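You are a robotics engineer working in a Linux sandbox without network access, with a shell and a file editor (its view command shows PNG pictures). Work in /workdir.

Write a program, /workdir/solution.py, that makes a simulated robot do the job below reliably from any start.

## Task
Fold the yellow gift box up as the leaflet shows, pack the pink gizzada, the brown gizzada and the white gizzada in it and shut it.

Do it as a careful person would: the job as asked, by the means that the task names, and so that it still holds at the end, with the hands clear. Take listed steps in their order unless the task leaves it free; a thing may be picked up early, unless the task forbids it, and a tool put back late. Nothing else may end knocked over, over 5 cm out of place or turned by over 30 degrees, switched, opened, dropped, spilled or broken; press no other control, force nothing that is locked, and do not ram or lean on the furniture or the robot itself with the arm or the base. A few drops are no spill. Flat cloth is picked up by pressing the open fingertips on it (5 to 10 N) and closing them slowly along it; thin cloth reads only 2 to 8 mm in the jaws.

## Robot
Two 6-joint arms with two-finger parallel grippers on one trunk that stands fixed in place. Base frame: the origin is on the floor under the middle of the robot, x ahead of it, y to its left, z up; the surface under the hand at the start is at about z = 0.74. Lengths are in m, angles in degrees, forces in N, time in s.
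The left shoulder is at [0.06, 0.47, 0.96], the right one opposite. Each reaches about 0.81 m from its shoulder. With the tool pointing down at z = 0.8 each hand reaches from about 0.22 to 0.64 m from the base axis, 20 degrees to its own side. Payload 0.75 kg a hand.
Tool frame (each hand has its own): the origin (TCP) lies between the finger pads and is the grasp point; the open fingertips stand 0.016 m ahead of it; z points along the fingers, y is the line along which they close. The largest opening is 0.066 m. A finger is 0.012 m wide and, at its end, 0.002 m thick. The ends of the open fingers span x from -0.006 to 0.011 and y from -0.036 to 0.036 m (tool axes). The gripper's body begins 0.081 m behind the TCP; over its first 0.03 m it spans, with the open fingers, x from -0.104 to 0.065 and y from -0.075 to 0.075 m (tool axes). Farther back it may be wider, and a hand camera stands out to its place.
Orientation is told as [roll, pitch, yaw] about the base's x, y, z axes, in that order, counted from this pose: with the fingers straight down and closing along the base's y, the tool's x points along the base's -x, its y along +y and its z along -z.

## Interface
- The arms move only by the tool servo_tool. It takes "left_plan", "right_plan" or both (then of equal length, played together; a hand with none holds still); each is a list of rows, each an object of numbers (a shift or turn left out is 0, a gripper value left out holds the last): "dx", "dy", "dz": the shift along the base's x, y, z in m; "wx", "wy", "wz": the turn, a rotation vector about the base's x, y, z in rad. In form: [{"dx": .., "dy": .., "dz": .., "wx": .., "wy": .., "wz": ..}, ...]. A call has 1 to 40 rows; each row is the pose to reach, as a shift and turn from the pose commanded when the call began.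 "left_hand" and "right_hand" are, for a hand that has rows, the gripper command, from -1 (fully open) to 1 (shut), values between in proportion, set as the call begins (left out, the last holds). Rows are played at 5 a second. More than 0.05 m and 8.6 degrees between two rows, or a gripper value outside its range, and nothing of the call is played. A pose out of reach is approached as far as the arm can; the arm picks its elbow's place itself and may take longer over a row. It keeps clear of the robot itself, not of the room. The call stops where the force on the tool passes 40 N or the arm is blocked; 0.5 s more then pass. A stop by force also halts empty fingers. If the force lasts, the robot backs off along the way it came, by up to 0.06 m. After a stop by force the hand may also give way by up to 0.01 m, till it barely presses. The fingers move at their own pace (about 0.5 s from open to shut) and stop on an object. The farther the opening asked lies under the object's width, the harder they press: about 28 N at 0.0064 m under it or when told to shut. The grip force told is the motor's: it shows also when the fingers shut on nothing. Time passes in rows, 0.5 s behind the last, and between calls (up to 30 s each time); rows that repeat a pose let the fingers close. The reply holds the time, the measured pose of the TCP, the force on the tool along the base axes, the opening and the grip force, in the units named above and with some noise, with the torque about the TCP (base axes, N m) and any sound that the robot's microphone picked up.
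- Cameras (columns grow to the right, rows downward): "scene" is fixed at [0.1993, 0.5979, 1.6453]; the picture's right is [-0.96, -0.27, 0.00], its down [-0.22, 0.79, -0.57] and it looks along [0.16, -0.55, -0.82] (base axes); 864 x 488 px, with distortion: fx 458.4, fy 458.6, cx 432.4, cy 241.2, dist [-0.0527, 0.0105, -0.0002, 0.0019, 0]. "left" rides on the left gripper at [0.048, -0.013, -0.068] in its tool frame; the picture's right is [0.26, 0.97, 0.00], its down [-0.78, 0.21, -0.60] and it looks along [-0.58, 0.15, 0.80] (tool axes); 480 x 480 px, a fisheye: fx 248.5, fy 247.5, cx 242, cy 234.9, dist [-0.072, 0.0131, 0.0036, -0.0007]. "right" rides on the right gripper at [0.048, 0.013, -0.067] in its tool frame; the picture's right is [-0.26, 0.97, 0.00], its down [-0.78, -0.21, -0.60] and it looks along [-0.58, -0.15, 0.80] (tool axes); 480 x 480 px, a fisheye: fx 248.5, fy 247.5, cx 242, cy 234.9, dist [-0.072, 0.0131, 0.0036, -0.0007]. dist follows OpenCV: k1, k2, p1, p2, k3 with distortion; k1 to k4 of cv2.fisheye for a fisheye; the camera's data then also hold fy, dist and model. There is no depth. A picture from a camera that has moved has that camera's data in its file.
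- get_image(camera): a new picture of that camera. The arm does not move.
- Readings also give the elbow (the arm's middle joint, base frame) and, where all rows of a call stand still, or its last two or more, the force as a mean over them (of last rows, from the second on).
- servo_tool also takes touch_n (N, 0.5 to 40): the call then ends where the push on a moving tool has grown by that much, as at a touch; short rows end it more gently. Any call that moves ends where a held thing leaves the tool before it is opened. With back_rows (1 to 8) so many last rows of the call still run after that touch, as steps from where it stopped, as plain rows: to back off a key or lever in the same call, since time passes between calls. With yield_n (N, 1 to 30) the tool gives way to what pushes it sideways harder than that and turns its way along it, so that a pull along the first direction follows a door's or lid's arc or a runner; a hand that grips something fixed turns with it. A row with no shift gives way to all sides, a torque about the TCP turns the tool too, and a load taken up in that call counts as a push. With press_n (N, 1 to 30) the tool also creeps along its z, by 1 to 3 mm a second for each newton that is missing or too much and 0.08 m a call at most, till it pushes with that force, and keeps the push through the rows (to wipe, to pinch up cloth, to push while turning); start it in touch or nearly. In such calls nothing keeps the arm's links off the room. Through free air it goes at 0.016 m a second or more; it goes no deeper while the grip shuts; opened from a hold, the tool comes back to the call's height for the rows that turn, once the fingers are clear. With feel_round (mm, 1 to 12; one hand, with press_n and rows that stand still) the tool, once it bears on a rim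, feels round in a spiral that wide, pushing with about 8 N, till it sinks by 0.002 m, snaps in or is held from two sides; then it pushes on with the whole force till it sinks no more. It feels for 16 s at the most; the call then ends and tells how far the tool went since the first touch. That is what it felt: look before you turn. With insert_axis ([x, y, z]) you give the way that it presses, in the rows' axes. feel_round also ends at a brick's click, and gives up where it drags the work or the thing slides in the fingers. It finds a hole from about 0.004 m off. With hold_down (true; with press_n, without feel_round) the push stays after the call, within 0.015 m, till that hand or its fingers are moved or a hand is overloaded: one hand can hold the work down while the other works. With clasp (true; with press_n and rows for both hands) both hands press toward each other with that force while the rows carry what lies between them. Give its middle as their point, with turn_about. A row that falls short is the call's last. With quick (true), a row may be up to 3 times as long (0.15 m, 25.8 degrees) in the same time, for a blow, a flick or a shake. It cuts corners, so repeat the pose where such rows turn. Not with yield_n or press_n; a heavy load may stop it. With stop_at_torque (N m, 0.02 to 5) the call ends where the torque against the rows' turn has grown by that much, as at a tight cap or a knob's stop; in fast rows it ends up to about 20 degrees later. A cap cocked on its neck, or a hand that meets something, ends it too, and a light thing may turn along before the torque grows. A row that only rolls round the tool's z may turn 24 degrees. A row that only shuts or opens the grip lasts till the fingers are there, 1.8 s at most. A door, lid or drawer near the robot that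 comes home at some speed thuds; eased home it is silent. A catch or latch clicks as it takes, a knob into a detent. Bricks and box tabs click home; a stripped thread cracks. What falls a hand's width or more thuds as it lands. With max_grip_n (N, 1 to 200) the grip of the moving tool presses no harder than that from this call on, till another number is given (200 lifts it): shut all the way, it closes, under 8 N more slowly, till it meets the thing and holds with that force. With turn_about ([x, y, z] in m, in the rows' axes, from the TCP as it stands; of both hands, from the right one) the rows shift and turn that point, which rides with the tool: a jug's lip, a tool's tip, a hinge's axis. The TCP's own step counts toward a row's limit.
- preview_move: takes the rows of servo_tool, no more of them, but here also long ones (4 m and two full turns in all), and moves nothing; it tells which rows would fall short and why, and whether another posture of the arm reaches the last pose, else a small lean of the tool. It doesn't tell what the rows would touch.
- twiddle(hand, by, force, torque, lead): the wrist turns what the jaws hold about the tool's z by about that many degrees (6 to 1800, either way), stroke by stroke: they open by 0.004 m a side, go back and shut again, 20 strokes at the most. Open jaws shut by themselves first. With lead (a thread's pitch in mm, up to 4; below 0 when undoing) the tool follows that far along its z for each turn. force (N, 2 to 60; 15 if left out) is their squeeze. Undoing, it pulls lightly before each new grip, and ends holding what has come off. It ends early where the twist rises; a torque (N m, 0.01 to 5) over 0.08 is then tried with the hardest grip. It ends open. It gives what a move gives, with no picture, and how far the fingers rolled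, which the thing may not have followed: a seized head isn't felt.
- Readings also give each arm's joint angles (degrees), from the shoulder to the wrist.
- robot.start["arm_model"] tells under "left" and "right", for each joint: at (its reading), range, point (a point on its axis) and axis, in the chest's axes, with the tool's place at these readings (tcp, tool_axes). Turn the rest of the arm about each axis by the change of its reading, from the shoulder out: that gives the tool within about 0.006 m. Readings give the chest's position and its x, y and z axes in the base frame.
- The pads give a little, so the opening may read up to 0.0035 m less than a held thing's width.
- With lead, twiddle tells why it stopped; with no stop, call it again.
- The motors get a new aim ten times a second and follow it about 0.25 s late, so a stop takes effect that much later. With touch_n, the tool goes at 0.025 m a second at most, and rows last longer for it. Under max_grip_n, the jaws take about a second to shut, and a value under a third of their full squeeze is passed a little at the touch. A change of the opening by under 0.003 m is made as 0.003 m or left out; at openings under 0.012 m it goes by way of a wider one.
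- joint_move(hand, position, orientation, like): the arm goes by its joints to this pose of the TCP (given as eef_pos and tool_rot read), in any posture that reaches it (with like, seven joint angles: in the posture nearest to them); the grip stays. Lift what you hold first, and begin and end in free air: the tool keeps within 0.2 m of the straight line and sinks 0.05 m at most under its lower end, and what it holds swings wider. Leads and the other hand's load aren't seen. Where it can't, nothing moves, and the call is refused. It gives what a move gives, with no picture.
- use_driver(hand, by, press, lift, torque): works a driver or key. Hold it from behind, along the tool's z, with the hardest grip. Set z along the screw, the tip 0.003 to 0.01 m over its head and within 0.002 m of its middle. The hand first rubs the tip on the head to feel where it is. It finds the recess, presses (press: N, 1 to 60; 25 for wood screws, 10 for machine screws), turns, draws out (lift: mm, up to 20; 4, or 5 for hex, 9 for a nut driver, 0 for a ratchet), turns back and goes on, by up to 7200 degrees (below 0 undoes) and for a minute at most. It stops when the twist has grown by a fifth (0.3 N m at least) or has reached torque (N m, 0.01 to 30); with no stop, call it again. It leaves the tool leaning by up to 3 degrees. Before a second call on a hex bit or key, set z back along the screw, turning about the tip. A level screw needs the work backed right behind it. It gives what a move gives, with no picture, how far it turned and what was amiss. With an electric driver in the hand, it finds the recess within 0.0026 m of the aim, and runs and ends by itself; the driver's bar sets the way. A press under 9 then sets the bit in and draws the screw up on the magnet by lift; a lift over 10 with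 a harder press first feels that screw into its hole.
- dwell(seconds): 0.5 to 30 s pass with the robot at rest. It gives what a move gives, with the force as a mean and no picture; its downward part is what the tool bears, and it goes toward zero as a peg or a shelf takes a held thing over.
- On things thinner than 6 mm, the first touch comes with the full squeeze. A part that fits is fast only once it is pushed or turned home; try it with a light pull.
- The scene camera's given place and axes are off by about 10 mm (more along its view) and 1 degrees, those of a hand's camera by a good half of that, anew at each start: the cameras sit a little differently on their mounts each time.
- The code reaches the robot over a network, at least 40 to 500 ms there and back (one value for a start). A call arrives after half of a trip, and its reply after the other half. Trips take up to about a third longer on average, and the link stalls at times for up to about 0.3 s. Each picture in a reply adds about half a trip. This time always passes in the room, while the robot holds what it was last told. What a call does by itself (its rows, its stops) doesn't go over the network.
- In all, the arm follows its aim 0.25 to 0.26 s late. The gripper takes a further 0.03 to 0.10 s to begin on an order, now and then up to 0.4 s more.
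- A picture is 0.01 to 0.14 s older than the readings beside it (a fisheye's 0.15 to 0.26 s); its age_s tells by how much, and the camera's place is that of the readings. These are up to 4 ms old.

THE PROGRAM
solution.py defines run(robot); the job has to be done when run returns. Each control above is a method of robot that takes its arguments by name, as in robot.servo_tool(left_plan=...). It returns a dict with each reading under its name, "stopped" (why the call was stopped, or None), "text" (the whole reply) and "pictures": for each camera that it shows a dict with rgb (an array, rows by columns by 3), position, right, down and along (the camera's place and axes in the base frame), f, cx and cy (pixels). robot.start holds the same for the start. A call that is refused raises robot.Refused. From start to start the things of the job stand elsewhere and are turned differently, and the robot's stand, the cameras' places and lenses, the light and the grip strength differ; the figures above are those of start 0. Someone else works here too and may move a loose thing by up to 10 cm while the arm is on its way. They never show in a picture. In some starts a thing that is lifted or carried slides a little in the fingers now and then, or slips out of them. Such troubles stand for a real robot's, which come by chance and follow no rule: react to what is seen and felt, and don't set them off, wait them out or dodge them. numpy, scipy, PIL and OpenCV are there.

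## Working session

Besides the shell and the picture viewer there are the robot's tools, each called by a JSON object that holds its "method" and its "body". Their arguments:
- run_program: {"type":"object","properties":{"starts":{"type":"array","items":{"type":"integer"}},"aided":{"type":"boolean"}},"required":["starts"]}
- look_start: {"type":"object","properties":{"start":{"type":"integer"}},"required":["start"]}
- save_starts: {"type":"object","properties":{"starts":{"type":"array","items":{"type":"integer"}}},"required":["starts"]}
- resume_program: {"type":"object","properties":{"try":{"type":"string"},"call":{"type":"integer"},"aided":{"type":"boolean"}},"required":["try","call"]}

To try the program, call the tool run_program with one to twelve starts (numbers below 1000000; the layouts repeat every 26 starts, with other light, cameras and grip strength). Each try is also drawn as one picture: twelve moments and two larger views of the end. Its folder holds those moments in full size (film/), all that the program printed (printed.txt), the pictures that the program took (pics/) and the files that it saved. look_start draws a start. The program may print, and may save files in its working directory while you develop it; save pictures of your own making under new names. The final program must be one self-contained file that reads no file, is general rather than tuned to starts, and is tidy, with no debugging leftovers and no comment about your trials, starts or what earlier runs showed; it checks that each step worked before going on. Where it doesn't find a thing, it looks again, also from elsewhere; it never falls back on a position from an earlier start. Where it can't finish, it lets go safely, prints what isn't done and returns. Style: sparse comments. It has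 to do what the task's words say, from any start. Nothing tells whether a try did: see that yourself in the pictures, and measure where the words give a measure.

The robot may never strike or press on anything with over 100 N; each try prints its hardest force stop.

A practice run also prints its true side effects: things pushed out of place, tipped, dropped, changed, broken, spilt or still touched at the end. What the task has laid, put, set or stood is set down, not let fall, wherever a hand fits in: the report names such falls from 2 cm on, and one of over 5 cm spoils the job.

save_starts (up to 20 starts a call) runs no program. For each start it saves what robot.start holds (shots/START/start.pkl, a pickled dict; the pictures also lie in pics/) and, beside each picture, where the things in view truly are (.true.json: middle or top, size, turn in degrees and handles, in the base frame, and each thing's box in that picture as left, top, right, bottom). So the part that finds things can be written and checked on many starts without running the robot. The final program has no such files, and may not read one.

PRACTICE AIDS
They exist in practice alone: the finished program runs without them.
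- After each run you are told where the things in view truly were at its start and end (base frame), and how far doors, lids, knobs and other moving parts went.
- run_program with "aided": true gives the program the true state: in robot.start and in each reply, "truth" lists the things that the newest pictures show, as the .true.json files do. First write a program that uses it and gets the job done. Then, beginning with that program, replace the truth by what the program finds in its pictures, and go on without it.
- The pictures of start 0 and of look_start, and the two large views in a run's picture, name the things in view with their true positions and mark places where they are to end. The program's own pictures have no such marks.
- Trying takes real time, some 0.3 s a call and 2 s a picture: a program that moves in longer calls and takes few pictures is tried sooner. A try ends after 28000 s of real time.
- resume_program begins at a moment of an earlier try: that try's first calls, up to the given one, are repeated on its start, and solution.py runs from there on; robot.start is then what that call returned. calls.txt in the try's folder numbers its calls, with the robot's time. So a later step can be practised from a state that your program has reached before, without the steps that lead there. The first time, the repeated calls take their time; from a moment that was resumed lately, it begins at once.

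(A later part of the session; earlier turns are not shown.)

```bash
cd /workdir && cat main.py && cat t13.py && cat dev.py
```

```text
from ops import *

HUB = vec(0, 35, 0)
PACK_LEAN = -20
PRESS_POINTS = (135, 0, -135, 0), (135, 0, -65, 150), (45, -76, -45, 220), (0, -74, 0, 220)
SLIDING = vec(.1, .1, .35)
FACINGS = 90, 60, 30, 0, 120, -30, 150, -60, -90


def side_of(spot):
    return LEFT if spot[1] > 0 else RIGHT


def hub_place(hub):
    return hub - about(2, hub[2]) @ HUB


class Packer(Folder):
    def over(self, k, spot, z, facing, lean):
        return BASE.way(k, (-k * spot[1], spot[0], z), facing, 0, lean, corner=False)

    def obstacles(self, name):
        """Points on the box and on the other gizzadas."""
        crust = [(26 * cos(a), 26 * sin(a), 18) for a in range(0, 360, 30)]
        cakes = [vec(*spot, TABLE) + crust for other, spot in self.cakes.items() if other != name]
        return cKDTree(np.concatenate([placed(self.box, RIM, RIM_PANEL), *cakes]))

    def best_facing(self, name, spot, lean):
        """The facing with which a hand comes down on a gizzada's spot most freely, and the room that it has then."""
        k, obstacles = side_of(spot), self.obstacles(name)

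        def room(way):
            centres, radii = gripper_balls(way, 66)
            return min(25, self.room(k, way), (obstacles.query(centres)[0] - radii).min() + 5)
        rooms = [min(room(self.over(k, spot, z, facing, lean)) for z in (7, 50)) for facing in FACINGS]
        return FACINGS[np.argmax(rooms)], max(rooms)

    def spy_cake(self, k, name, spot, reach):
        return find_cakes(self.views([k]), self.clutter(), spot - reach, spot + reach, reach / 60).get(name)

    def pick(self, k, name, lean):
        """Takes a gizzada gently by its crust, after a close look at it."""
        spot = self.cakes.pop(name)
        facing = self.best_facing(name, spot, lean)[0]
        self.travel({k: self.over(k, spot, 42, facing, lean)}, 70, opening=66)
        seen = self.spy_cake(k, name, spot, 60)
        if seen is None or norm(seen - spot) > 15:
            self.move({k: self.over(k, spot, 150, facing, lean)})
            seen = self.spy_cake(k, name, spot, 135) if seen is None else seen
            if seen is not None:
                self.cakes[name] = seen
            raise Trouble(f'the {name} gizzada is no longer where it was')
        self.move({k: [self.over(k, seen, z, facing, lean) for z in (28, 7)]}, speed=50, rest=1)
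        self.note('round')
        self.jaws([k], 36, grip=3.5, rest=7)
        self.note('gripped')
        self.move({k: self.over(k, seen, 30, facing, lean)}, speed=50)
        self.note('lifted')
        self.feel_cake(k)

    def feel_cake(self, k):
        if not 39 < self.arm[k].width < 55:
            raise Trouble(f'the {NAME[k]} hand has not got the gizzada')

    def set_down(self, k, way, opening):
        self.move({k: way}, speed=30, rest=1, firm=[k])
        self.note('down')
        self.feel_cake(k)
        self.jaws([k], opening, grip=200)
        self.raise_hands([k], 34)
        self.note('set')

    def in_the_way(self, spots):
        """Whether the blank will slide, or a hand will work, at these spots."""
        swept = np.concatenate([placed(changed(self.box, place - self.box.place), RIM, RIM_PANEL)[::3] for place in map(hub_place, self.route(180))])
        return (gap(spots, swept) < 45) | (abs(spots[..., 1]) < 305)

    def awkward(self, name):
        return self.best_facing(name, self.cakes[name], PACK_LEAN)[1] < 6

    def set_aside(self, name):
        k = side_of(self.cakes[name])
        lean = max((PACK_LEAN, -30, -40), key=lambda lean: min(self.best_facing(name, self.cakes[name], lean)[1], 15))
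        spots = grid((self.edge + 55, self.right + 45), (620, self.left - 45), 10, 0).reshape(-1, 3)[:, :2]
        others = [(0, 0)] + [spot for other, spot in self.cakes.items() if other != name]
        spots = spots[(k * spots[:, 1] < -320) & ~self.in_the_way(spots) & (gap(spots, others) > 90) & (gap(spots, self.leaflet) > 90)]
        cost = norm((spots - (450, -345 * k)) * (1, 2)) + 3 * np.maximum(165 - gap(spots, others), 0)
        for spot in spots[np.argsort(cost)]:
            facing, room = self.best_facing(name, spot, lean)
            if min(room, self.best_facing(name, spot, PACK_LEAN)[1]) > 15:
                break
        else:
            raise Trouble(f'there is no room to set the {name} gizzada aside')
        self.pick(k, name, lean)
        self.travel({k: self.over(k, spot, 30, facing, lean)}, 30)
        self.set_down(k, self.over(k, spot, 6, facing, lean), 66)
        self.cakes[name] = spot

    def route(self, most):
        """Places of the flat blank's hub on its way to the bench: to where it can turn freely, round by so much at most, and on."""
        goal, turn = vec(self.bench + HUB[1], 0), wrap(-90 - self.box.yaw)
        pivot = max((goal - (back, 0) for back in range(0, 31, 5)), key=lambda p: min(gap(p, self.leaflet), 230))
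        yaw = self.box.yaw + np.clip(turn, -most, most)
        keys = [(*self.box.world(HUB)[:2], self.box.yaw), (*pivot, self.box.yaw), (*pivot, yaw), (*(goal if abs(turn) <= most else pivot), yaw)]
        if abs(turn) < 20:
            del keys[1:3]
        return np.concatenate([keys[:1]] + [np.linspace(a, b, 2 + int(norm(vec(*b) - a) / 8))[1:] for a, b in zip(keys, keys[1:])])

    def drag_ways(self, k, track, facing, z=CARD, press=0):
        headings = np.gradient(track, axis=0)
        forces = press * (.45 * headings / (norm(headings)[:, None] + 1) - (0, 0, 1))
        return [BASE.way(k, (-k * p[1], p[0], z), facing, 0, 35, force=(-k * f[1], f[0], f[2])) for p, f in zip(track, forces)]

    def drag_plans(self, most):
        """For each pair of points to press on: its merit, the blank's last place, and each hand's track and facing."""
        hubs = self.route(most)
        turn = hubs[-1, 2] - hubs[0, 2]
        leads = hubs + (hubs - hubs[0]) * SLIDING - (0, 0, SLIDING[2] * turn / 2)
        for pair in [vec((s * a, b, 0), (s * c, d, 0))[::order] for a, b, c, d in PRESS_POINTS for s in (-1, 1) for order in (-1, 1)]:
            tracks = {k: np.array([Frame(*lead).world(point - HUB) for lead in leads]) for k, point in zip((LEFT, RIGHT), pair)}
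            apart, room, hands = (tracks[LEFT] - tracks[RIGHT])[:, 1].min(), 15, {}
            if apart > 100:
                for k, track in tracks.items():
                    rooms = {facing: min(15, *(self.room(k, way, 0) for way in self.drag_ways(k, track, facing)))
                             for facing in (0, -15, 15, -30, 30, -45, -60)}
                    room = min(room, max(rooms.values()), track[:, 0].min() - self.edge - 20)
                    hands[k] = track, max(rooms, key=rooms.get)
                yield room + apart / 100 + abs(turn) / 6, hub_place(hubs[-1]), hands

    def drag(self):
        """Slides and turns the flat blank with a fingertip of each hand pressed on it, far apart."""
        _, place, hands = max((plan for most in (42, 28, 14) for plan in self.drag_plans(most)), key=lambda plan: plan[0])
        self.travel({k: self.drag_ways(k, *hands[k], 25)[0] for k in NAME}, 70, opening=0)
        ways = {k: self.drag_ways(k, *hands[k], press=7) for k in NAME}
        self.move({k: [Way(*w[0][:2]), Way(*w[0][:2], vec(0, 0, -5))] for k, w in ways.items()}, speed=40)
        self.note('on')
        self.move(ways, speed=45, rest=2)
        self.box.place = place
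        self.note('dragged')
        self.raise_hands(NAME, 40)

    def on_bench(self):
        return norm(self.box.place[:2] - (self.bench, 0)) < 12 and abs(wrap(self.box.yaw + 90)) < 4

    def inside(self, k, x, z, y=3):
        return self.box.way(k, (k * x, y, z), 90, 0, PACK_LEAN, corner=False)

    def passage(self, k, x):
        """Ways from beside the box, over its wall, to above its inside."""
        return [self.inside(k, k * 180, 72, -25), self.inside(k, x, 72, -15), self.inside(k, x, 66)]

    def slot(self):
        """Where along the box the next gizzada is to go, and where fingers can go down to make room there."""
        taken = sorted(self.packed.values())
        if not taken:
            return -44, -44
        if len(taken) == 2 and taken[1] - taken[0] > 66:
            return 0, np.mean(taken)
        side = -1 if np.mean(taken) > 0 else 1
        return 44 * side, side * max(44, max(side * x for x in taken) + 38)

    def spread(self, slot, entry):
        """Parts the gizzadas in the box with the backs of the fingers."""
        k = LEFT
        self.travel({k: self.inside(k, k * 200, 72, -30)}, 0, opening=0)
        self.move({k: self.passage(k, entry) + [self.inside(k, entry, 36)]})
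        self.move({k: [self.inside(k, entry, 11), self.inside(k, slot, 11)]}, speed=40, firm=[k])
        for width in (24, 34, 44, 52):
            self.jaws([k], width, rest=1)
        self.note('spread')
        self.jaws([k], 40)
        self.move({k: self.passage(k, slot)[::-1]})

    def pack(self, name, slot):
        k = side_of(self.cakes[name])
        self.pick(k, name, PACK_LEAN)
        self.travel({k: self.inside(k, k * 200, 40, -30)}, 30)
        self.move({k: self.passage(k, slot)})
        self.move({k: self.inside(k, slot, 26)}, speed=50, firm=[k])
        self.set_down(k, self.inside(k, slot, CARD + 6), 57)
        self.move({k: self.passage(k, slot)[::-1]})

    def count_cakes(self, views):
        """Notes the gizzadas that lie in the open box."""
        middle = self.box.place[:2]
        found = find_cakes(views, self.leaflet, middle - 105, middle + 105, 1.5, CARD)
        places = {name: self.box.local(vec(*spot, 0)) for name, spot in found.items()}
        self.packed = {name: p[0] for name, p in places.items() if abs(p[0]) < 90 and abs(p[1]) < 40}


# ---------------------------------------------------------------- the job

class Job(Packer):
    task = 'find the things on the table'

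    def prepare(self):
        self.synchronise(NAME)
        self.survey(self.calibrate())
        self.packed = {}
        self.bench = max(352, self.edge + 120)
        self.station = max(395, self.bench)

    def next_fold(self):
        angle = self.box.angle
        if not self.latched:
            if angle['F'] < 8:
                for name in CAKES:
                    if name not in self.cakes:
                        return f'find the {name} gizzada', (), self.seek, name
                    if self.in_the_way(self.cakes[name]) or self.awkward(name):
                        return f'set the {name} gizzada aside', (), self.set_aside, name
                if not self.on_bench():
                    return 'square the blank up', (), self.drag
                return 'lift the front wall', ['F'], self.lift_front
            if angle['F'] < 72:
                return 'fold the front wall', ('F', 'lfe', 'rfe'), self.fold_front
            if angle['B'] < 72:
                return 'fold the back wall', ('B', 'L', 'rw', 'lbe', 'rbe'), self.fold_back
        for k in (RIGHT, LEFT):
            if k not in self.latched and min(map(angle.get, parts(k, 'fe', 'be'))) < 80:
                return f'fold the {NAME[k]} ears in', parts(k, 'fe', 'be'), self.fold_ears, k
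        for k in (LEFT, RIGHT):
            strip = parts(k, *'oti')
            if angle[strip[0]] < 25:
                return f'raise the {NAME[k]} side', strip, self.raise_side, k
            if angle[strip[0]] < 72:
                self.latched.discard(k)
                return f'roll the {NAME[k]} side in', strip, self.roll_side, k
            if k not in self.latched:
                return f'press the {NAME[k]} side home', strip, self.reseat_side, k

    def next_packing(self):
        if self.holder or norm(self.box.place[:2] - (self.station, 20)) > 30 and self.box.angle['T'] < 30:
            return 'stand the box in the middle', (), self.centre
        for name in CAKES:
            if name not in self.packed:
                slot, entry = self.slot()
                if name not in self.cakes:
                    return f'find the {name} gizzada', (), self.seek, name
                if self.awkward(name):
                    return f'set the {name} gizzada aside', (), self.set_aside, name
                if any(abs(x - slot) < 54 for x in self.packed.values()):
                    return f'make room for the {name} gizzada', (), self.spread, slot, entry
                return f'pack the {name} gizzada', (), self.pack, name, slot

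    def next_closing(self):
        angle = self.box.angle
        if angle['L'] < 25:
            if angle['T'] < 68:
                return 'fold the tuck flap', 'LT', self.fold_tuck, RIGHT
            for k in NAME:
                if angle[parts(k, 'w')[0]] < 85:
                    return f'fold the {NAME[k]} wing', parts(k, 'w'), self.fold_wing, k
        if angle['L'] < 84:
            return 'shut the lid', 'LT', self.shut, RIGHT

    def centre(self):
        self.clamp(LEFT, self.station, 20)
        self.unclamp()

    def let_go(self):
        """Opens the hands, draws them back along their fingers and lifts them clear."""
        self.holder = None
        for k, arm in self.arm.items():
            now = arm.pose()
            if now.p[2] < TABLE + 195:
                back = now.p - 55 * now.R[:, 2]
                aside = vec(back[0], -k * max(-k * back[1], 170 - k * self.box.place[1]), TABLE + 205)
                with suppress(Trouble):
                    self.move({k: now}, opening=np.clip(arm.width + 14, 28, 66), grip=200, rest=3)
                for p in (back, vec(*back[:2], max(back[2], TABLE + 90)), aside):
                    with suppress(Trouble):
                        self.move({k: Way(p, now.R)}, speed=60)

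    def attempt(self, hinges, action, *arguments):
        try:
            action(*arguments)
        except Trouble as trouble:
            print(f'While trying to {self.task}: {trouble}.')
            self.let_go()
        views = self.look(*hinges)
        if len(self.latched) == 2 and not self.holder and self.box.angle['T'] < 30 and self.box.angle['L'] < 25:
            self.count_cakes(views)

    def work(self):
        attempts = Counter()
        while step := self.next_fold() or self.next_packing() or self.next_closing():
            self.task = step[0]
            attempts[self.task] += 1
            if attempts[self.task] > (15 if step[2] == self.drag else 6):
                raise Trouble('several attempts have failed')
            self.attempt(*step[1:])


def run(robot):
    job = Job(robot)
    try:
        job.prepare()
        job.work()
        print('The box is folded, packed and shut.')
    except Trouble as trouble:
        job.let_go()
        print(f'Not done: could not {job.task} ({trouble}), so the box is not folded, packed and shut.')
import sys
from dev import *
W={}
class M(Dry):
    verbose=False
    def move(s,*a,**kw):
        for k,arm in s.arm.items():
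            def mg(w,k=k,arm=arm):
                q=arm.solve(w);m=np.minimum(q-LIMITS[0],LIMITS[1]-q);key=(s.task,NAME[k][0])
                if m.min()<W.get(key,(99,))[0]: W[key]=(m.min().round(),m.argmin()+1,q.round(),s.box.local(w.p).round(),s.bench)
                return 1
            arm.margin=mg
        try: super().move(*a,**kw)
        finally:
            for arm in s.arm.values(): del arm.margin
for bench,dy,dyaw in ((352,0,0),(372,10,4),(345,-10,-4),(410,0,0),(430,-10,4),(425,10,-4)):
    r=FakeRobot();r.start=pickle.load(open('/workdir/shots/22/start.pkl','rb'));j=M(r)
    j.__dict__.update(packed={},bench=min(max(352,bench-10),410),edge=190,left=450,right=-500,cakes=dict(pink=vec(450,345),brown=vec(290,345),white=vec(450,-345)),leaflet=np.linspace((720,-200),(720,200),40))
    j.station=max(395,j.bench);j.on_bench=lambda:True
    j.box.place=vec(bench,dy,-90+dyaw);j.stand_by(NAME);j.look()
    j.attempt=lambda h,f,*a:(f(*a),j.look(),j.count_cakes(0) if len(j.latched)==2 else 0)
    j.work()
for k,v in W.items():
    if v[0]<16: print(k,*v)
import pickle,traceback,sys
from main import *
np.set_printoptions(precision=1,suppress=True,linewidth=200)
SHORT={'front wall':'F','back wall':'B','lid':'L','tuck flap':'T'}
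for s in ('left','right'):
    for a,b in (('front ear','fe'),('back ear','be'),('outer wall','o'),('wall top','t'),('inner wall','i'),('lid wing','w')): SHORT[s+' '+a]=s[0]+b
class Spy:
    def __init__(s,robot,n=0): s.r=robot;s.n=n;s.start=robot.start;s.truth=robot.start.get('truth');s.Refused=robot.Refused;s.pics=[]
    def __getattr__(s,name):
        def f(**kw):
            r=getattr(s.r,name)(**kw);s.n+=1;s.truth=r.get('truth',s.truth)
            extra=[l for l in r['text'].split('\n') if not l.startswith(('t:','left_','right_','chest','left joints','right joints','stop'))]
            if name!='get_image' and (extra or r['stopped']): print('  !!',r['stopped'],str(extra)[:300])
            return r
        return f
REF={'F':((0,-75.5),(0,-51.6)),'B':((0,75.6),(0,51.6)),'L':((0,149.5),(0,99.6)),'T':((0,219.9),(0,199.1))}
for s_,k_ in (('l',-1),('r',1)):
    for n_,c_,p_ in (('fe',(127,-74.1),(105,-76.2)),('be',(127,74.1),(105,76.2)),('w',(114,150.6),(97,148)),('o',(132.5,0),(108.2,0)),('t',(159.8,0),(156.3,0)),('i',(186.3,0),(163.2,0))):
        REF[s_+n_]=((k_*c_[0],c_[1]),(k_*p_[0],p_[1]))
def true_state(t):
    t=t['things'] if isinstance(t,dict) else t
    T={x['name']:x for x in t};b=T['yellow gift box']
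    S={SHORT[n[16:]]:x for n,x in T.items() if 'now' in x};A={n:x['now'] for n,x in S.items()}
    miss=set()
    for n in S:
        while (n:=PANELS[n][0])!='floor':
            if n not in A: miss.add(n)
    miss=sorted(miss)
    def f(x):
        F=folded({**dict.fromkeys(HINGES,0),**A,**dict(zip(miss,x[6:]))});R=about(2,x[2])@exp_rot([x[4],x[5],0]);o=vec(x[0],x[1],740+x[3])
        r=[R@(0,0,1.5)+o-1000*vec(*b['centre']),[x[2]-b['yaw']],.3*x[4:6]/(1+10*b['tilt'])*5,x[6:]*.001]
        for n,v in S.items():
            for key,p in zip(('centre','pivot'),REF[n]): r.append(R@(F[n][0]@vec(*p,1.5)+F[n][1])+o-1000*vec(*v[key]))
        return np.concatenate(r)
    x=least_squares(f,np.r_[1000*vec(*b['centre'][:2]),b['yaw'],0,0,0,np.full(len(miss),45.)]).x
    A.update(zip(miss,x[6:]))
    return x[:3],A,b['tilt'],{n.split()[0]:vec(*x['centre'])*1000 for n,x in T.items() if n.endswith('gizzada')}
def fmt(A): return ' '.join(f'{n}={A[n]:.0f}' for n in sorted(A) if abs(A[n])>.5 or abs(OLD.get(n,0))>1)
CAL22={LEFT:np.r_[.42,.72,-.65,-1.31,3.47,-1.52,11.36,1.67,2.73+1,np.zeros(6)],RIGHT:np.r_[-1.79,.03,0,5.33,-2.35,.62,-8.16,-4.31,.7+1,np.zeros(6)]}
SEEN={};OLD={}
class Dev(Job):
    verbose=True;last=''
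    def note(s,tag=''):
        o=f'{s.robot.n} {tag}'
        if s.verbose:
          for k,a in s.arm.items():
            sig=(tuple(a.goal),round(a.width/3))
            if SEEN.get(k)==sig: continue
            SEEN[k]=sig
            p=s.box.local(a.pose().p);e=p-s.box.local(a.target().p)
            o+=f' | {NAME[k][0]} {p.round().astype(int)} e{e.round().astype(int)} w{a.width:.0f} g{s.reply[NAME[k]+"_finger_force"]:.0f}'
        if s.robot.truth:
            x,A,tilt,G=true_state(s.robot.truth)
            for n,g in G.items():
                if norm(g-OLD.get(n,g+9))>.7: o+=f' | {n} {s.box.local(g)}'
                OLD[n]=g
            d=s.box.local(np.r_[x[:2],TABLE])[:2]
            o+=f' | box d{d} {wrap(x[2]-s.box.yaw):.1f} {"tilt %s "%tilt if tilt else ""}{fmt({n:v for n,v in A.items() if abs(v-OLD.get(n,0))>1.2 or not tag})}';OLD.update({n:v for n,v in A.items() if abs(v-OLD.get(n,0))>1.2})
        print(o,flush=True)
    def play(s,rows,options):
        import geo
        c={}
        if s.verbose:
          n=max(map(len,rows.values()));W=s._ways[:] if 0 else None
          for i in sorted(set(list(range(0,n,1 if s.free else 2))+[n-1])):
            h={}
            for k,a in s.arm.items():
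                w=a.width if NAME[k]+'_hand' not in options else 33*(1-options[NAME[k]+'_hand'])
                h[k]=(s._aimed[k][min(i,len(s._aimed[k])-1)] if k in rows and s._aimed[k] else a.target(),w)
            for key,v in geo.clear(s.box,h,leaf=s.leaflet[:,0].min()+20-s.box.place[0]).items(): c[key]=min(v,c.get(key,1e9))
          c={k:v for k,v in c.items() if s.free and v<4 and not k.endswith('floor') or not ('.f' in k.split('/')[0] and '.' not in k.split('/')[1] and k.split('/')[1] not in('table','leaflet'))}
          t=geo.worst(c,s.margin)
          if t and t!=Dev.last: print('   ~',s.robot.n+1,t)
          Dev.last=t
        for k in rows: del s._aimed[k][:len(rows[k])]
        s.send(rows,options)
    def send(s,rows,options): Job.play(s,rows,options)
    margin=8;free=False
    def travel(s,*a,**kw):
        s.free=True
        try: super().travel(*a,**kw)
        finally: del s.free
    def move(s,*a,**kw):
        s._aimed={k:[] for k in NAME}
        for k,arm in s.arm.items(): arm.aim=(lambda k,arm:lambda w:(s._aimed[k].append(w),Arm.aim(arm,w))[1])(k,arm)
        try: super().move(*a,**kw)
        except Slipped: raise
        except Trouble:
            for k,p in a[0].items():
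                for w in (p if isinstance(p,list) else [p]): print('    q',NAME[k],s.arm[k].solve(w).round())
            raise
        finally:
            for arm in s.arm.values(): del arm.aim
    def observe(s,hands,hinges):
        views=super().observe(hands,hinges)
        if s.robot.truth:
            x,A,tilt,G=true_state(s.robot.truth)
            print('   seen',s.box.place,' '.join(f'{n}={s.box.angle[n]:.0f}/{A.get(n,np.nan):.0f}' for n in HINGES if n in hinges or abs(A.get(n,np.nan)-s.box.angle[n])>3))
        return views
    def shot(s,c='scene'): return s.robot.get_image(camera=c)
    def view(s,k):
        v=super().view(k)
        pickle.dump(dict(k=k,n=s.robot.n,picture=v.picture,arms=s.arm,box=s.box,truth=s.robot.truth),open(f'view{s.robot.n:03d}.pkl','wb'))
        return v
class Truthy(Dev):
    def track(s,*a,**kw):
        x,A,_,G=true_state(s.robot.truth);s.box.place=x;s.box.angle.update(A);s.cakes=G
def drive(robot,stages,resume=None,cls=Truthy):
    if robot is None: return dry(stages,resume)
    spy=Spy(robot,resume[1] if resume else 0);job=cls.__new__(cls) if resume else cls(spy);job.robot=spy;hist={}
    try:
        if resume:
            hist=pickle.load(open(f'/workdir/runs/{resume[0]}/hist.pkl','rb'));hist={n:v for n,v in hist.items() if n<=resume[1]}
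            job.__dict__.update(pickle.loads(hist[resume[1]]))
        else:
            pass
            if cls is Truthy:
                for k in NAME: job.arm[k].errors=CAL22[k]
                job.track()
        for st in stages:
            eval(st,dict(globals(),j=job)) if isinstance(st,str) else st(job)
            hist[spy.n]=pickle.dumps({k:v for k,v in job.__dict__.items() if k!='robot'})
            print('== done',st if isinstance(st,str) else st.__name__,'call',spy.n,'t',job.reply['t'])
    except Exception:
        print(traceback.format_exc()[-700:])
        try: job.note('exc')
        except Exception: pass
    finally: pickle.dump(hist,open('hist.pkl','wb'));print('\n'*3+' '*3000)
def tips(j,k):
    a=j.arm[k];p,R=a.pose()[:2]
    return [min((j.box.local(p+R@vec(x,s*k*a.width/2,0)) for x in(-6,6)),key=lambda v:v[2]) for s in(-1,1)]
class FakeRobot:
    n=0;truth=None
class Dry(Dev):
    def view(s,k): pass
    def observe(s,hands,hinges): s.travel({k: Frame(*s.box.place[:2],-90).way(k,LOOKOUTS[0][0],0,0,LOOKOUTS[0][1]) for k in hands},0,opening=66)
    def spy_cake(s,k,name,spot,r): return spot
    def track(s,*a,**kw): pass
    def note(s,tag=''): pass
    def wait(s,t): pass
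    def feel(s,*a): pass
    def count_cakes(s,v): s.packed={n:x for n,x in zip(CAKES,(-59,59,0)) if n not in s.cakes}
    def seat_side(s,k,c): super().seat_side(k,-1)
    def shot(s,c=0): pass
    def send(s,rows,options):
        s.robot.n+=1
        for k in rows:
            a=s.arm[k];a.q=a.goal;a.command=rows[k][-1]
            if NAME[k]+'_hand' in options: a.width=33*(1-options[NAME[k]+'_hand'])+10*(options.get('max_grip_n')==3.5)
def dry(stages,resume):
    if resume:
        job=Dry.__new__(Dry);job.robot=FakeRobot();job.robot.n=resume[1]
        job.__dict__.update(pickle.loads(pickle.load(open(f'/workdir/runs/{resume[0]}/hist.pkl','rb'))[resume[1]]))
    else:
        r=FakeRobot();r.start=pickle.load(open('/workdir/shots/22/start.pkl','rb'));job=Dry(r)
    for st in stages:
        eval(st,dict(globals(),j=job)) if isinstance(st,str) else st(job)
        print('== dry',st if isinstance(st,str) else st.__name__,job.robot.n)
    return job
def need(ok): assert ok

def whole(robot,resume=None,pre=(),stop=None):
    spy=Spy(robot,resume[1] if resume else 0);job=Dev.__new__(Dev) if resume else Dev(spy);job.robot=spy;hist={}
    def save(tag):
        hist[spy.n]=pickle.dumps({k:v for k,v in job.__dict__.items() if k not in('robot','attempt')})
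        print('==',tag,'call',spy.n,'t',job.reply['t'],flush=True)
    def attempt(*a):
        save(job.task)
        if stop and stop in job.task: raise SystemExit
        Job.attempt(job,*a)
    try:
        if resume:
            hist=pickle.load(open(f'/workdir/runs/{resume[0]}/hist.pkl','rb'));hist={n:v for n,v in hist.items() if n<=resume[1]}
            job.__dict__.update(pickle.loads(hist[resume[1]]))
        else: job.prepare();job.note()
        for st in pre: eval(st,dict(globals(),j=job))
        job.attempt=attempt
        job.work();save('SUCCESS');job.note()
    except SystemExit: pass
    except Exception:
        print('== FAILED',traceback.format_exc()[-500:])
        try: job.note('exc')
        except Exception: pass
    finally: pickle.dump(hist,open('hist.pkl','wb'));print('\n'*3+' '*3000)
```

```bash
cd /workdir && cat blank.py eyes.py && cat sight.py
```

```text
from core import *

# ---------------------------------------------------------------- the box (x along it, y toward the lid)

CARD = 3.
WALL_Y, SIDE_X, EAR_X, WING_X, WALL, LID, TOP, INNER = 51.6, 108.2, 105., 97., 48., 99.5, 6.9, 46.


def mirrored(half):
    return half + [(-x, y) for x, y in half[::-1]]


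# panel: (the panel that carries it, a point of its crease, the crease's axis and sense, outline on the flat blank)
PANELS = {
    'floor': (None, (0, 0), 0, 1, mirrored([(108.2, -51.6), (108.2, 51.6)])),
    'F': ('floor', (0, -51.6), 0, -1, mirrored([(5, -90.5), (11.5, -99.6), (105, -99.6), (105, -51.6)])),
    'B': ('floor', (0, 51.6), 0, 1, mirrored([(105, 51.6), (105, 99.6)])),
    'L': ('B', (0, 99.6), 0, 1, mirrored([(97, 99.6), (97, 199.1)])),
    'T': ('L', (0, 199.1), 0, 1, mirrored([(92.4, 199.1), (92.4, 222), (86, 236), (73, 241.5)])),
}
for side, sign in (('l', LEFT), ('r', RIGHT)):
    for part, carrier, crease, shape in (
            ('fe', 'F', 105, [(105, -97), (127, -97), (152, -81.7), (152, -57), (147, -52.5), (105, -52.5)]),
            ('be', 'B', 105, [(105, 52.5), (147, 52.5), (152, 57), (152, 81.7), (127, 97), (105, 97)]),
            ('w', 'L', 97, [(97, 102), (112, 107.7), (126, 125), (136.4, 148), (136.4, 178.4), (97, 194)]),
            ('o', 'floor', 108.2, [(108.2, -51.6), (156.3, -51.6), (156.3, 51.6), (108.2, 51.6)]),
            ('t', side + 'o', 156.3, [(156.3, -48.5), (163.2, -48.5), (163.2, 48.5), (156.3, 48.5)]),
            ('i', side + 't', 163.2, [(163.2, -48.5), (209, -46), (209, -9), (212, -9), (212, 9), (209, 9), (209, 46), (163.2, 48.5)])):
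        PANELS[side + part] = (carrier, (sign * crease, 0), 1, -sign, [(sign * x, y) for x, y in shape[::sign]])
HINGES = list(PANELS)[1:]


def folded(angle):
    """For each panel, the turn and shift that take it from the flat blank to its place."""
    poses = {'floor': (np.eye(3), ZERO)}
    for name in HINGES:
        carrier, point, axis, sense, _ = PANELS[name]
        (R, t), turn, point = poses[carrier], about(axis, sense * angle[name]), vec(*point, CARD / 2)
        poses[name] = R @ turn, t + R @ (point - turn @ point)
    return poses


class Frame:
    """A place on the table: x, y and yaw."""

    def __init__(self, *place):
        self.place = vec(*place)

    @property
    def yaw(self):
        return self.place[2]

    def world(self, p):
        return p @ about(2, self.yaw).T + vec(*self.place[:2], TABLE)

    def local(self, p):
        return (p - vec(*self.place[:2], TABLE)) @ about(2, self.yaw)

    def way(self, k, p, facing=0, tilt=0, lean=0, finger=0, force=ZERO, corner=True):
        """A way in the box's frame, told for the right hand and mirrored for the left.

        facing: bearing of the camera's side of the hand; tilt: slope of the closing line; lean: turn about that line.
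        p and force belong to the lowest corner of a fingertip that lies finger mm along the closing line."""
        R = about(2, facing) @ about(0, tilt) @ about(1, lean) @ np.diag([1., -1, -1])
        arm = R @ vec(np.clip(lean, -6, 6) * corner, finger, 0)
        M = about(2, self.yaw) @ np.diag([k, 1., 1])
        force = M @ force
        return Way(self.world((p - arm) * vec(k, 1, 1)), M @ R @ np.diag([1., k, 1]), force, np.cross(M @ arm, force))


class Box(Frame):
    def __init__(self):
        super().__init__(0, 0, 0)
        self.angle = dict.fromkeys(HINGES, 0.)

    def point(self, panel, p, **angles):
        R, t = folded({**self.angle, **angles})[panel]
        return R @ p + t

    def grasp(self, k, panel, x, y, bearing, back=0, force=ZERO, **angles):
        """A way with the pads on both faces of a panel; x, y and the bearing of the wrist are told on the flat blank."""
        turn, shift = folded({**self.angle, **angles})[panel]
        R = turn @ about(2, bearing) @ np.array([[0, 0, -1.], [1, 0, 0], [0, -1, 0]])
        p = turn @ vec(x, y, CARD / 2) + shift - back * R[:, 2]
        M = about(2, self.yaw) @ np.diag([k, 1., 1])
        return Way(self.world(p * vec(k, 1, 1)), M @ R @ np.diag([1., k, 1]), M @ force)
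from sight import *

BASE = Frame(0, 0, -90)
# facing, tilt, lean and the camera's distance
GAZES = ((0, 0, 15, 330), (0, 0, 50, 290), (-45, 0, 35, 290), (-90, 0, 10, 300), (-90, -30, 10, 280), (-135, -25, -15, 280),
         (0, 30, 25, 280), (0, -25, 25, 280), (45, 10, 20, 290), (90, 20, -10, 300), (90, 45, 0, 260), (90, 15, -35, 280),
         (0, 0, 62, 250), (0, 0, 25, 220))
# the fingertips' place to the side and ahead, facing and lean
GLANCES = (330, 470, 90, -25), (300, 330, 0, -10), (200, 520, 90, -35), (420, 400, 45, -15), (300, 400, -90, -10), (150, 330, 0, 10)
LOOKOUTS = ((145, 20, 205), 26), ((125, -15, 230), 15), ((175, 20, 205), 38)


class Eyes(Rig):
    def __init__(self, robot):
        super().__init__(robot)
        self.box, self.cakes = Box(), {}
        self.leaflet = np.linspace((590, -500), (590, 500), 100)

    def note(self, tag=''):
        pass

    def view(self, k):
        return View(self.robot.get_image(camera=NAME[k])['pictures'][NAME[k]], self.arm, k)

    def views(self, hands):
        self.move({k: self.arm[k].target() for k in hands})
        return [self.view(k) for k in hands]

    def room(self, k, way, width=66):
        """How far a hand would be from the robot's stand, the leaflet and its joints' stops (a degree counts as 2 mm)."""
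        centres, radii = gripper_balls(way, width)
        x, z = centres[:, 0], centres[:, 2]
        free = np.minimum(np.maximum(x - 195, z - 890), gap(centres, self.leaflet) + .3 * (z - TABLE)) - radii
        return min(free.min(), 2 * self.arm[k].margin(way))

    def gaze(self, k, target, facing, tilt, lean, distance):
        """A way from which the hand's camera sees target, drawn in toward the shoulder where it must be."""
        R = BASE.way(k, ZERO, facing, tilt, lean).R
        off = np.interp(R[2, 2], (-.85, -.5), (12, -3))
        p = target - R @ (distance * vec(-sin(off), 0, cos(off)) + MOUNT * (1, k, 1))
        ways = (Way(p + (x, -k * y, 0), R) for x, y in sorted(np.mgrid[-90:91:30, 0:151:30].reshape(2, -1).T, key=norm))
        return next((way for way in ways if self.room(k, way) > 18), None)

    def stand_by(self, hands):
        self.travel({k: BASE.way(k, (370, 400, 210), 0, 0, 10) for k in hands}, 150, opening=66)

    def find_box(self):
        for side, ahead in ((150, 400), (220, 330), (150, 470)):
            self.travel({k: BASE.way(k, (side, ahead, 270), 0, 0, 22) for k in NAME}, 270, opening=66)
            views = self.views(NAME)
            box = search(views, self.box)
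            if agreement(views, box) > .7:
                self.box = box
                return
        raise Trouble('the box is not to be found')

    def calibrate(self):
        """Finds the errors of both arms from many sightings of the flat blank; gives the pictures."""
        for _ in range(3):
            self.find_box()
            views, sightings = [], []
            for k in NAME:
                self.stand_by([-k])
                for way in filter(None, [self.gaze(k, self.box.world(vec(0, 40, 0)), *gaze) for gaze in GAZES]):
                    self.travel({k: way}, 0)
                    views += self.views([k])
                    sightings += filter(None, [sight(views[-1], self.box)])
                self.stand_by([k])
            if min(sum(s.k == k for s in sightings) for k in NAME) < 9:
                continue
            self.box.place, misfits = fit_arms(self.arm, sightings, self.box.place)
            print('   misfits', misfits.round(1), [a.errors.round(1) for a in self.arm.values()])
            if (misfits > 5).sum() <= 2:
                for view in views:
                    view.camera = self.arm[view.k].camera(view.q, self.arm[view.k].errors)
                return views
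        raise Trouble('the pictures of the blank do not agree')

    def glance(self, side, ahead, facing, lean):
        self.travel({k: BASE.way(k, (side, ahead, 230), facing, 0, lean) for k in NAME}, 230, opening=66)
        return self.views(NAME)

    def survey(self, views):
        """Finds the table's edges, the leaflet and the gizzadas."""
        leaflet = find_leaflet(views, self.box)
        if len(leaflet) > 50:
            self.leaflet = leaflet
        glances = [view for glance in GLANCES[:2] for view in self.glance(*glance)]
        self.edge, self.right, self.left = table_bounds(views + glances)
        self.cakes = find_cakes(views + glances, self.clutter(), (self.edge + 18, self.right), (780, self.left))
        print('   table', self.edge, self.right, self.left, 'leaflet', self.leaflet.min(0), self.leaflet.max(0))
        for name in CAKES:
            if name not in self.cakes:
                self.seek(name)

    def clutter(self):
        return np.r_[self.leaflet, placed(self.box, RIM, RIM_PANEL)[:, :2]]

    def seek(self, name):
        for glance in GLANCES:
            found = find_cakes(self.glance(*glance), self.clutter(), (self.edge + 18, self.right), (780, self.left))
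            if name in found:
                self.cakes[name] = found[name]
                return
        raise Trouble(f'the {name} gizzada is not to be found')

    def observe(self, hands, hinges):
        """Brings the box's place and angles up to date; gives the pictures."""
        for p, lean in LOOKOUTS:
            self.travel({k: Frame(*self.box.place[:2], -90).way(k, p, 0, 0, lean) for k in hands}, 0, opening=66)
            self.synchronise(hands)
            views = self.views(hands)
            for free, moved in ((hinges, False), (hinges, True), (HINGES, False)):
                box = locate(views, search(views, self.box) if moved else self.box, free)
                print('   agreement', round(agreement(views, box), 3))
                if agreement(views, box) > .92:
                    self.box = box
                    self.note('looked')
                    return views
        raise Trouble('the box does not look as it should')
from blank import *

# ---------------------------------------------------------------- pictures


def along_outline(corners, step):
    """Points along a closed outline, with the direction in which it runs there."""
    points, directions = [], []
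    for a, b in zip(corners, np.roll(corners, -1, 0)):
        n = max(round(norm(b - a) / step), 1)
        points += [a + (b - a) * (i + .5) / n for i in range(n)]
        directions += [(b - a) / norm(b - a)] * n
    return np.array(points), np.array(directions)


OUTLINES = [along_outline(np.array([(x, y, CARD / 2) for x, y in panel[4]]), 4) for panel in PANELS.values()]
RIM, RIM_DIRECTION = map(np.concatenate, zip(*OUTLINES))
RIM_PANEL = np.repeat(range(len(PANELS)), [len(points) for points, _ in OUTLINES])
RIM_SPLITS = np.flatnonzero(np.diff(RIM_PANEL)) + 1
FINGER = vec((-8, -2, 2), (8, -2, 2), (8, 4, 2), (-17, -2, -100), (16, 13, -28), (32, 27, -56), (32, 29, -75), (22, 29, -100))


def gripper_balls(way, width):
    """Centres and radii of balls that cover a gripper."""
    balls = [(0, s * (width / 2 + y), z, r) for s in (-1, 1) for y, z, r in ((3, -10, 10), (8, -30, 17), (13, -55, 27), (15, -80, 27))]
    balls += [(-5, y, -107, 29) for y in (-55, -20, 20, 55)] + [(44, y, -97, 21) for y in (-12, 12)]
    balls += [(-84, 0, -128, 35), (-50, 0, -135, 25), (0, 0, -140, 40), (0, 0, -180, 45), (0, 0, -220, 45)]
    balls = np.array(balls, float)
    return balls[:, :3] @ way.R.T + way.p, balls[:, 3]


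def sample(image, pixels):
    flat = pixels.reshape(-1, pixels.shape[-2], 2).astype(np.float32)
    return cv2.remap(image, flat, None, cv2.INTER_LINEAR).reshape(pixels.shape[:-1] + image.shape[2:])


def shifted(camera, by):
    return camera[0] + by[:3], exp_rot(by[3:]) @ camera[1]


class View:
    """A picture of a hand's camera. Its evidence is 1 on card, -1 on the background and 0 where the robot may hide either."""

    def __init__(self, picture, arms, k):
        self.k, self.q, self.picture = k, arms[k].q, picture
        self.camera = arms[k].camera(self.q, arms[k].errors)
        self.rgb = cv2.GaussianBlur(picture['rgb'].astype(np.float32), (0, 0), .7)
        red, green, blue = np.moveaxis(self.rgb, 2, 0)
        self.yellow = green - (red + 2 * blue) / 3
        card = (self.yellow > .17 * red + 1) & (red > 1.4 * blue) & (red > 55)
        self.open = self.unhidden(arms)
        self.evidence = np.where(card, 1, -1. * ((red > 95) & (red > .85 * blue))).astype(np.float32) * self.open

    def unhidden(self, arms):
        mask = np.zeros(self.yellow.shape, np.uint8)
        cv2.circle(mask, (round(self.picture['cx']), round(self.picture['cy'])), 245, 1, -1)
        cv2.rectangle(mask, (0, 0), (mask.shape[1] - 1, mask.shape[0] - 1), 0, 3)
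        p, R = arms[self.k].pose()[:2]
        for side in (-1, 1):
            corners = (FINGER + (0, arms[self.k].width / 2, 0)) * (1, side, 1) @ R.T + p
            points = np.linspace(corners[:, None], corners[None], 5).reshape(-1, 3)
            cv2.fillConvexPoly(mask, cv2.convexHull(self.project(points).astype(np.int32)), 0)
        return mask

    def project(self, points, camera=None):
        p, R = camera or self.camera
        x, y, z = np.moveaxis((points - p) @ R, -1, 0)
        r, lens = np.hypot(x, y) + 1e-9, self.picture
        t = np.minimum(np.arctan2(r, z), 1.5)
        scale = t * np.polyval([*lens['dist'][::-1], 1], t * t) / r
        return np.stack([x * scale * lens['f'] + lens['cx'], y * scale * lens['fy'] + lens['cy']], -1)

    def rim(self, box):
        """The outlines of the panels' faces that are turned to the camera, on the flat blank."""
        eye = box.local(self.camera[0])
        faces = [np.sign((eye - t) @ R[:, 2] - CARD / 2) for R, t in folded(box.angle).values()]
        return RIM + np.outer(np.array(faces)[RIM_PANEL], (0, 0, CARD / 2))

    def silhouette(self, pixels):
        mask = np.zeros(self.yellow.shape, np.uint8)
        for outline in np.split(np.round(pixels * 8).astype(np.int32), RIM_SPLITS):
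            cv2.fillPoly(mask, [outline], 1, shift=3)
        return mask

    def cover(self, box):
        return self.silhouette(self.project(placed(box, RIM, RIM_PANEL)))

    def score(self, box):
        return cv2.sumElems(self.evidence * self.cover(box))[0]

    def edges(self, box, reach, camera=None):
        """Pairs points on the box's silhouette with the edges of card that lie within reach (pixels) of them."""
        rim = self.rim(box)
        pixels = self.project(placed(box, rim, RIM_PANEL), camera)
        run = self.project(placed(box, rim + RIM_DIRECTION, RIM_PANEL), camera) - pixels
        normal = run[:, ::-1] * (1, -1) / (norm(run)[:, None] + 1e-9)
        mask = cv2.morphologyEx(self.silhouette(pixels), cv2.MORPH_CLOSE, np.ones((3, 3))).astype(np.float32)
        sides = sample(mask, pixels[:, None] + normal[:, None] * vec(-4, -2, 2, 4)[:, None])
        outward = sides @ vec(.5, .5, -.5, -.5)
        index = np.flatnonzero((abs(outward) > .85) & (norm(run) > .15))
        pixels, normal = pixels[index], normal[index] * np.sign(outward[index])[:, None]
        if not len(index):
            return Edges(rim[index], index, pixels, normal)
        steps = np.arange(-reach - 4, reach + 4.1, .5)
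        line = pixels[:, None] + normal[:, None] * steps[:, None]
        yellow, evidence = sample(self.yellow, line), sample(self.evidence, line)
        at = np.arange(8, len(steps) - 8)
        drop = lambda i: np.take_along_axis(yellow, i - 2, 1) - np.take_along_axis(yellow, i + 2, 1)
        strength = drop(at[None]) * (evidence[:, at - 4] > .6) * (evidence[:, at + 8] < -.6)
        best = at[strength.argmax(1)][:, None]
        before, peak, after = (drop(best + i)[:, 0] for i in (-1, 0, 1))
        found = (strength.max(1) > 8) & (peak >= np.maximum(before, after))
        offset = steps[best[:, 0]] + .25 * (after - before) / (2 * peak - before - after + 1e-6)
        return Edges(rim[index][found], RIM_PANEL[index][found], (pixels + normal * offset[:, None])[found], normal[found])

    def misfit(self, box, edges, camera=None):
        return ((self.project(placed(box, edges.points, edges.panel), camera) - edges.pixels) * edges.normal).sum(1)


Edges = namedtuple('Edges', 'points panel pixels normal')


def placed(box, points, panel):
    turns, shifts = map(np.array, zip(*folded(box.angle).values()))
    return box.world(np.einsum('nij,nj->ni', turns[panel], points) + shifts[panel])


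def changed(box, place=ZERO, **angles):
    other = Box()
    other.place, other.angle = box.place + place, {**box.angle, **angles}
    return other


def climb(views, box, steps):
    """Shifts and turns the box till it covers the card in the pictures best."""
    best = sum(view.score(box) for view in views)
    moves = np.r_[np.eye(3), -np.eye(3)] * (1, 1, .4)
    for step in steps:
        while True:
            trials = [changed(box, step * move) for move in moves]
            scores = [sum(view.score(trial) for view in views) for trial in trials]
            if max(scores) <= best:
                break
            best, box = max(scores), trials[np.argmax(scores)]
    return best, box


def search(views, box):
    """Finds the box wherever it stands on the table."""
    starts = []
    for x, y, yaw in np.mgrid[300:560:80, -160:161:80, -180:180:30].reshape(3, -1).T:
        trial = changed(box, vec(x, y, yaw) - box.place)
        starts.append((sum(view.score(trial) for view in views), trial))
    starts.sort(key=lambda start: -start[0])
    return max((climb(views, trial, (24, 12, 6)) for _, trial in starts[:12]), key=lambda found: found[0])[1]


def agreement(views, box):
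    """The share of the pixels on and around the box's silhouette that are as they should be."""
    right = wrong = 0
    for view in views:
        cover = view.cover(box)
        sign = view.evidence * (2. * cover - 1)
        near = cv2.dilate(cover, np.ones((25, 25))) - cv2.erode(cover, np.ones((25, 25))) > 0
        right, wrong = right + (sign[near] > 0).sum(), wrong + (sign[near] < 0).sum()
    return right / (right + wrong + 1)


def robustly(residuals, x, count, scale, trust=.2, rounds=4):
    """Least squares in which the first count residuals may be outliers; gives the solution and its information."""
    for _ in range(rounds):
        r = residuals(x)
        J = np.column_stack([(residuals(x + step) - r) / .01 for step in .01 * np.eye(len(x))])
        weight = np.ones(len(r))
        weight[:count] = trust / scale ** 2 / (1 + (r[:count] / scale) ** 2)
        information = J.T * weight @ J
        x = x - np.linalg.solve(information, J.T @ (weight * r))
    return x, information


def locate(views, box, hinges):
    """Fits the box to the pictures; the given hinges may be anywhere, the others are near their last angles."""
    expected, box = box.angle, climb(views, box, (8, 4, 2))[1]
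    for _ in range(2 * bool(hinges)):
        for name in hinges:
            trials = [changed(box, **{name: a}) for a in (box.angle[name], *range(-60 if name[-1] == 'e' else -8, 150, 4))]
            box = max(trials, key=lambda t: sum(v.score(t) for v in views) - 3 * abs(t.angle[name] - expected[name]))
        box = climb(views, box, (4, 2))[1]
    spread = np.r_[10, 10, 5, [15 if name in hinges else 2 for name in HINGES], np.tile(np.repeat([.8, .15], 3), len(views))]

    def unpack(x):
        cameras = [shifted(view.camera, by) for view, by in zip(views, x[3 + len(HINGES):].reshape(-1, 6))]
        return changed(box, x[:3], **{name: box.angle[name] + by for name, by in zip(HINGES, x[3:])}), cameras

    def residuals(x):
        trial, cameras = unpack(x)
        return np.concatenate([v.misfit(trial, e, c) for v, e, c in zip(views, edges, cameras)] + [x / spread])
    x = np.zeros(len(spread))
    for reach in (7, 4, 2):
        trial, cameras = unpack(x)
        edges = [view.edges(trial, reach, camera) for view, camera in zip(views, cameras)]
        x = robustly(residuals, x, sum(len(e.panel) for e in edges), max(reach / 4, .6), rounds=2)[0]
    return unpack(x)[0]


def sight(view, box):
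    """Where the camera truly was as seen from the flat blank, with the covariance of that; None if it can't be told."""
    box = climb([view], box, (12, 6, 3))[1]
    x = np.zeros(6)
    for reach in (20, 14, 9, 5, 3, 2):
        edges = view.edges(box, reach, shifted(view.camera, x))
        if len(edges.panel) < 60:
            return None
        residuals = lambda x: np.r_[view.misfit(box, edges, shifted(view.camera, x)), x / (20, 20, 20, 5, 5, 5)]
        x, information = robustly(residuals, x, len(edges.panel), max(reach / 4, .6))
    if (abs(residuals(x)[:-6]) < 1).mean() < .75:
        return None
    p, R = shifted(view.camera, x)
    turn = np.kron(np.eye(2), about(2, -box.yaw))
    return Sighting(view.k, view.q, box.local(p), about(2, -box.yaw) @ R, turn @ np.linalg.inv(information) @ turn.T)


Sighting = namedtuple('Sighting', 'k q p R covariance')
ERROR_SPREAD = np.repeat([2.5, 7, 7, .6], [6, 3, 3, 3])
MODEL_SPREAD = np.repeat([.6, .1], 3)


def fit_arms(arms, sightings, place):
    """Sets the arms' errors from sightings of the blank; gives its place and how ill each sighting fits."""
    whiten = [np.linalg.inv(np.linalg.cholesky(s.covariance + np.diag(MODEL_SPREAD ** 2))) for s in sightings]

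    def residuals(x):
        errors, frame, r = dict(zip(NAME, x[:30].reshape(2, 15))), Frame(*x[30:]), []
        for s, W in zip(sightings, whiten):
            p, R = arms[s.k].camera(s.q, errors[s.k])
            r.append(W @ np.r_[frame.local(p) - s.p, log_rot(about(2, -frame.yaw) @ R @ s.R.T)])
        return np.r_[np.ravel(r), x[:30] / np.tile(ERROR_SPREAD, 2), (x[30:] - place) / 200]
    x, count = np.r_[np.zeros(30), place], 6 * len(sightings)
    for scale in (100, 10, 3):
        x = robustly(residuals, x, count, scale, scale ** 2, 2)[0]
    arms[LEFT].errors, arms[RIGHT].errors = x[:30].reshape(2, 15)
    return x[30:], norm(residuals(x)[:count].reshape(-1, 6))


# ---------------------------------------------------------------- the table and what else is on it

CAKES = 'pink', 'brown', 'white'
CAKE_TOP = 15.5


def grid(low, high, step, height):
    x, y = np.mgrid[low[0]:high[0]:step, low[1]:high[1]:step]
    return np.stack([x, y, np.full(x.shape, TABLE + height)], -1)


def gap(points, others):
    """How far each point is from the nearest of the others, as seen from above."""
    return cKDTree(np.array(others)[:, :2]).query(np.array(points)[..., :2])[0]


def plan_view(view, points, slant):
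    """The picture's colours at points of a level plane, and where it shows them no more aslant than slant."""
    pixels, ray = view.project(points), view.camera[0] - points
    return sample(view.rgb, pixels), (sample(255 * view.open, pixels) > 250) & (ray[..., 2] > cos(slant) * norm(ray))


def yellowness(rgb):
    return rgb @ vec(-1 / 3, 1, -2 / 3) / (rgb[..., 0] + 20)


def find_cakes(views, clutter, low, high, step=2., height=0):
    """The gizzadas' middles by colour: each is a filling with a crust all round it that is yellower, or less blue."""
    points = grid(low, high, step, height + CAKE_TOP)
    total, count, colour = np.zeros((*points.shape[:2], 2)), np.full((*points.shape[:2], 1), 1e-3), np.zeros(points.shape)
    disc = cv2.getStructuringElement(cv2.MORPH_ELLIPSE, (int(20 / step) * 2 + 1,) * 2)
    for view in views:
        rgb, seen = plan_view(view, points, 56)
        tint = cv2.GaussianBlur(np.dstack([yellowness(rgb), -np.log(rgb[..., 2] + 20) / 4]), (0, 0), 1.3 / step)
        at = lambda r, a: cv2.warpAffine(tint, vec((1, 0, r * cos(a) / step), (0, 1, r * sin(a) / step)), seen.shape[::-1])
        rise = np.sort([np.clip(at(21.5, a) - at(14.5, a), -.05, .1) for a in range(0, 360, 24)], axis=0)
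        weight = (cv2.erode(seen.astype(np.uint8), disc, borderValue=0) / norm(view.camera[0] - points) ** 2 * 1e5)[..., None]
        total += weight * rise[1:9].mean(0)
        count += weight
        colour += weight * cv2.GaussianBlur(rgb, (0, 0), 6 / step)
    ring, rgb = cv2.GaussianBlur(total / count, (0, 0), 1.5 / step), colour / count
    ring[gap(points, clutter) < 15] = 0
    (red, green, blue), tint = np.moveaxis(rgb, 2, 0), yellowness(rgb)
    scores = {'pink': ring[..., 0] * (tint < -.12) * (green < .82 * red) * (red > 70),
              'white': .6 * ring[..., 1] * (green > .82 * red) * (blue > .6 * red) * (red > 100),
              'brown': ring[..., 0] * (tint > -.12) * (green < .82 * red) * (red > 70)}
    cakes = {}
    for name, score in scores.items():
        for other in cakes.values():
            score[norm(points[..., :2] - other) < 30] = 0
        at = np.unravel_index(score.argmax(), score.shape)
        distance = norm(points - points[at])
        if score[at] > .02: print('   cake', name, round(score[at], 3), points[at], rgb[at].round(), round(tint[at], 2), 'next', round(score[distance > 30].max(), 3))
        if score[at] > .028:
            peak = np.maximum(score - .7 * score[at], 0) * (distance < 10)
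            cakes[name] = np.tensordot(peak, points[..., :2], 2) / peak.sum()
    return cakes


def table_bounds(views):
    """The x of the table's near edge, and the y up to which its wood, or the sheen on that, is seen to either side."""
    points = grid((120, -560), (600, 560), 4., 0)
    votes = np.zeros((3, *points.shape[:2]))
    for view in views:
        rgb, seen = plan_view(view, points, 55)
        red, green, blue = np.moveaxis(rgb, 2, 0)
        card, sheen = yellowness(rgb) > .14, (blue > 120) & (green < .48 * red + .5 * blue)
        wood = (red > 70) & (green < .8 * red) & ~card
        votes += np.array([np.ones_like(seen), wood, wood | sheen | card]) * seen
    wood, top = (cv2.morphologyEx((v > .4 * votes[0]).astype(np.uint8), cv2.MORPH_OPEN, np.ones((7, 7))) for v in votes[1:])
    x, y = points[wood.sum(1) > 25, 0, 0], points[0, top.sum(0) > 25, 1]
    if not len(x) or not len(y):
        raise Trouble('the table is not to be made out')
    y = max(np.split(y, np.flatnonzero(np.diff(y) > 40) + 1), key=len)
    return x.min(), y.min(), y.max()


def find_leaflet(views, box):
    """Points of the table that the leaflet stands on or hides: yellow drawings off the blank, and the white round them."""
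    points = grid((480, -480), (860, 480), 4., 0)
    votes = np.zeros((3, *points.shape[:2]))
    for view in views:
        rgb, seen = plan_view(view, points, 68)
        card = sample(view.evidence, view.project(points)) > .5
        votes += np.array([np.ones_like(seen), card, (rgb[..., 1] > .84 * rgb[..., 0]) & (rgb[..., 0] > 90)]) * seen
    card, white = votes[1:] > votes[0] / 2
    blank = np.zeros(card.shape, np.uint8)
    cells = (placed(box, RIM, RIM_PANEL) - points[0, 0])[:, 1::-1] / 4
    cv2.fillConvexPoly(blank, cv2.convexHull(cells.astype(np.int32)), 1)
    bare = cv2.dilate(blank, np.ones((5, 5))) == 0
    drawings = cv2.morphologyEx((card & bare).astype(np.uint8), cv2.MORPH_OPEN, np.ones((9, 9)))
    near = cv2.distanceTransform(1 - drawings, cv2.DIST_L2, 3) < 20
    sheet = cv2.morphologyEx((near & bare & (white | card)).astype(np.uint8), cv2.MORPH_OPEN, np.ones((5, 5)))
    return points[::2, ::2][sheet[::2, ::2] > 0][:, :2]
```

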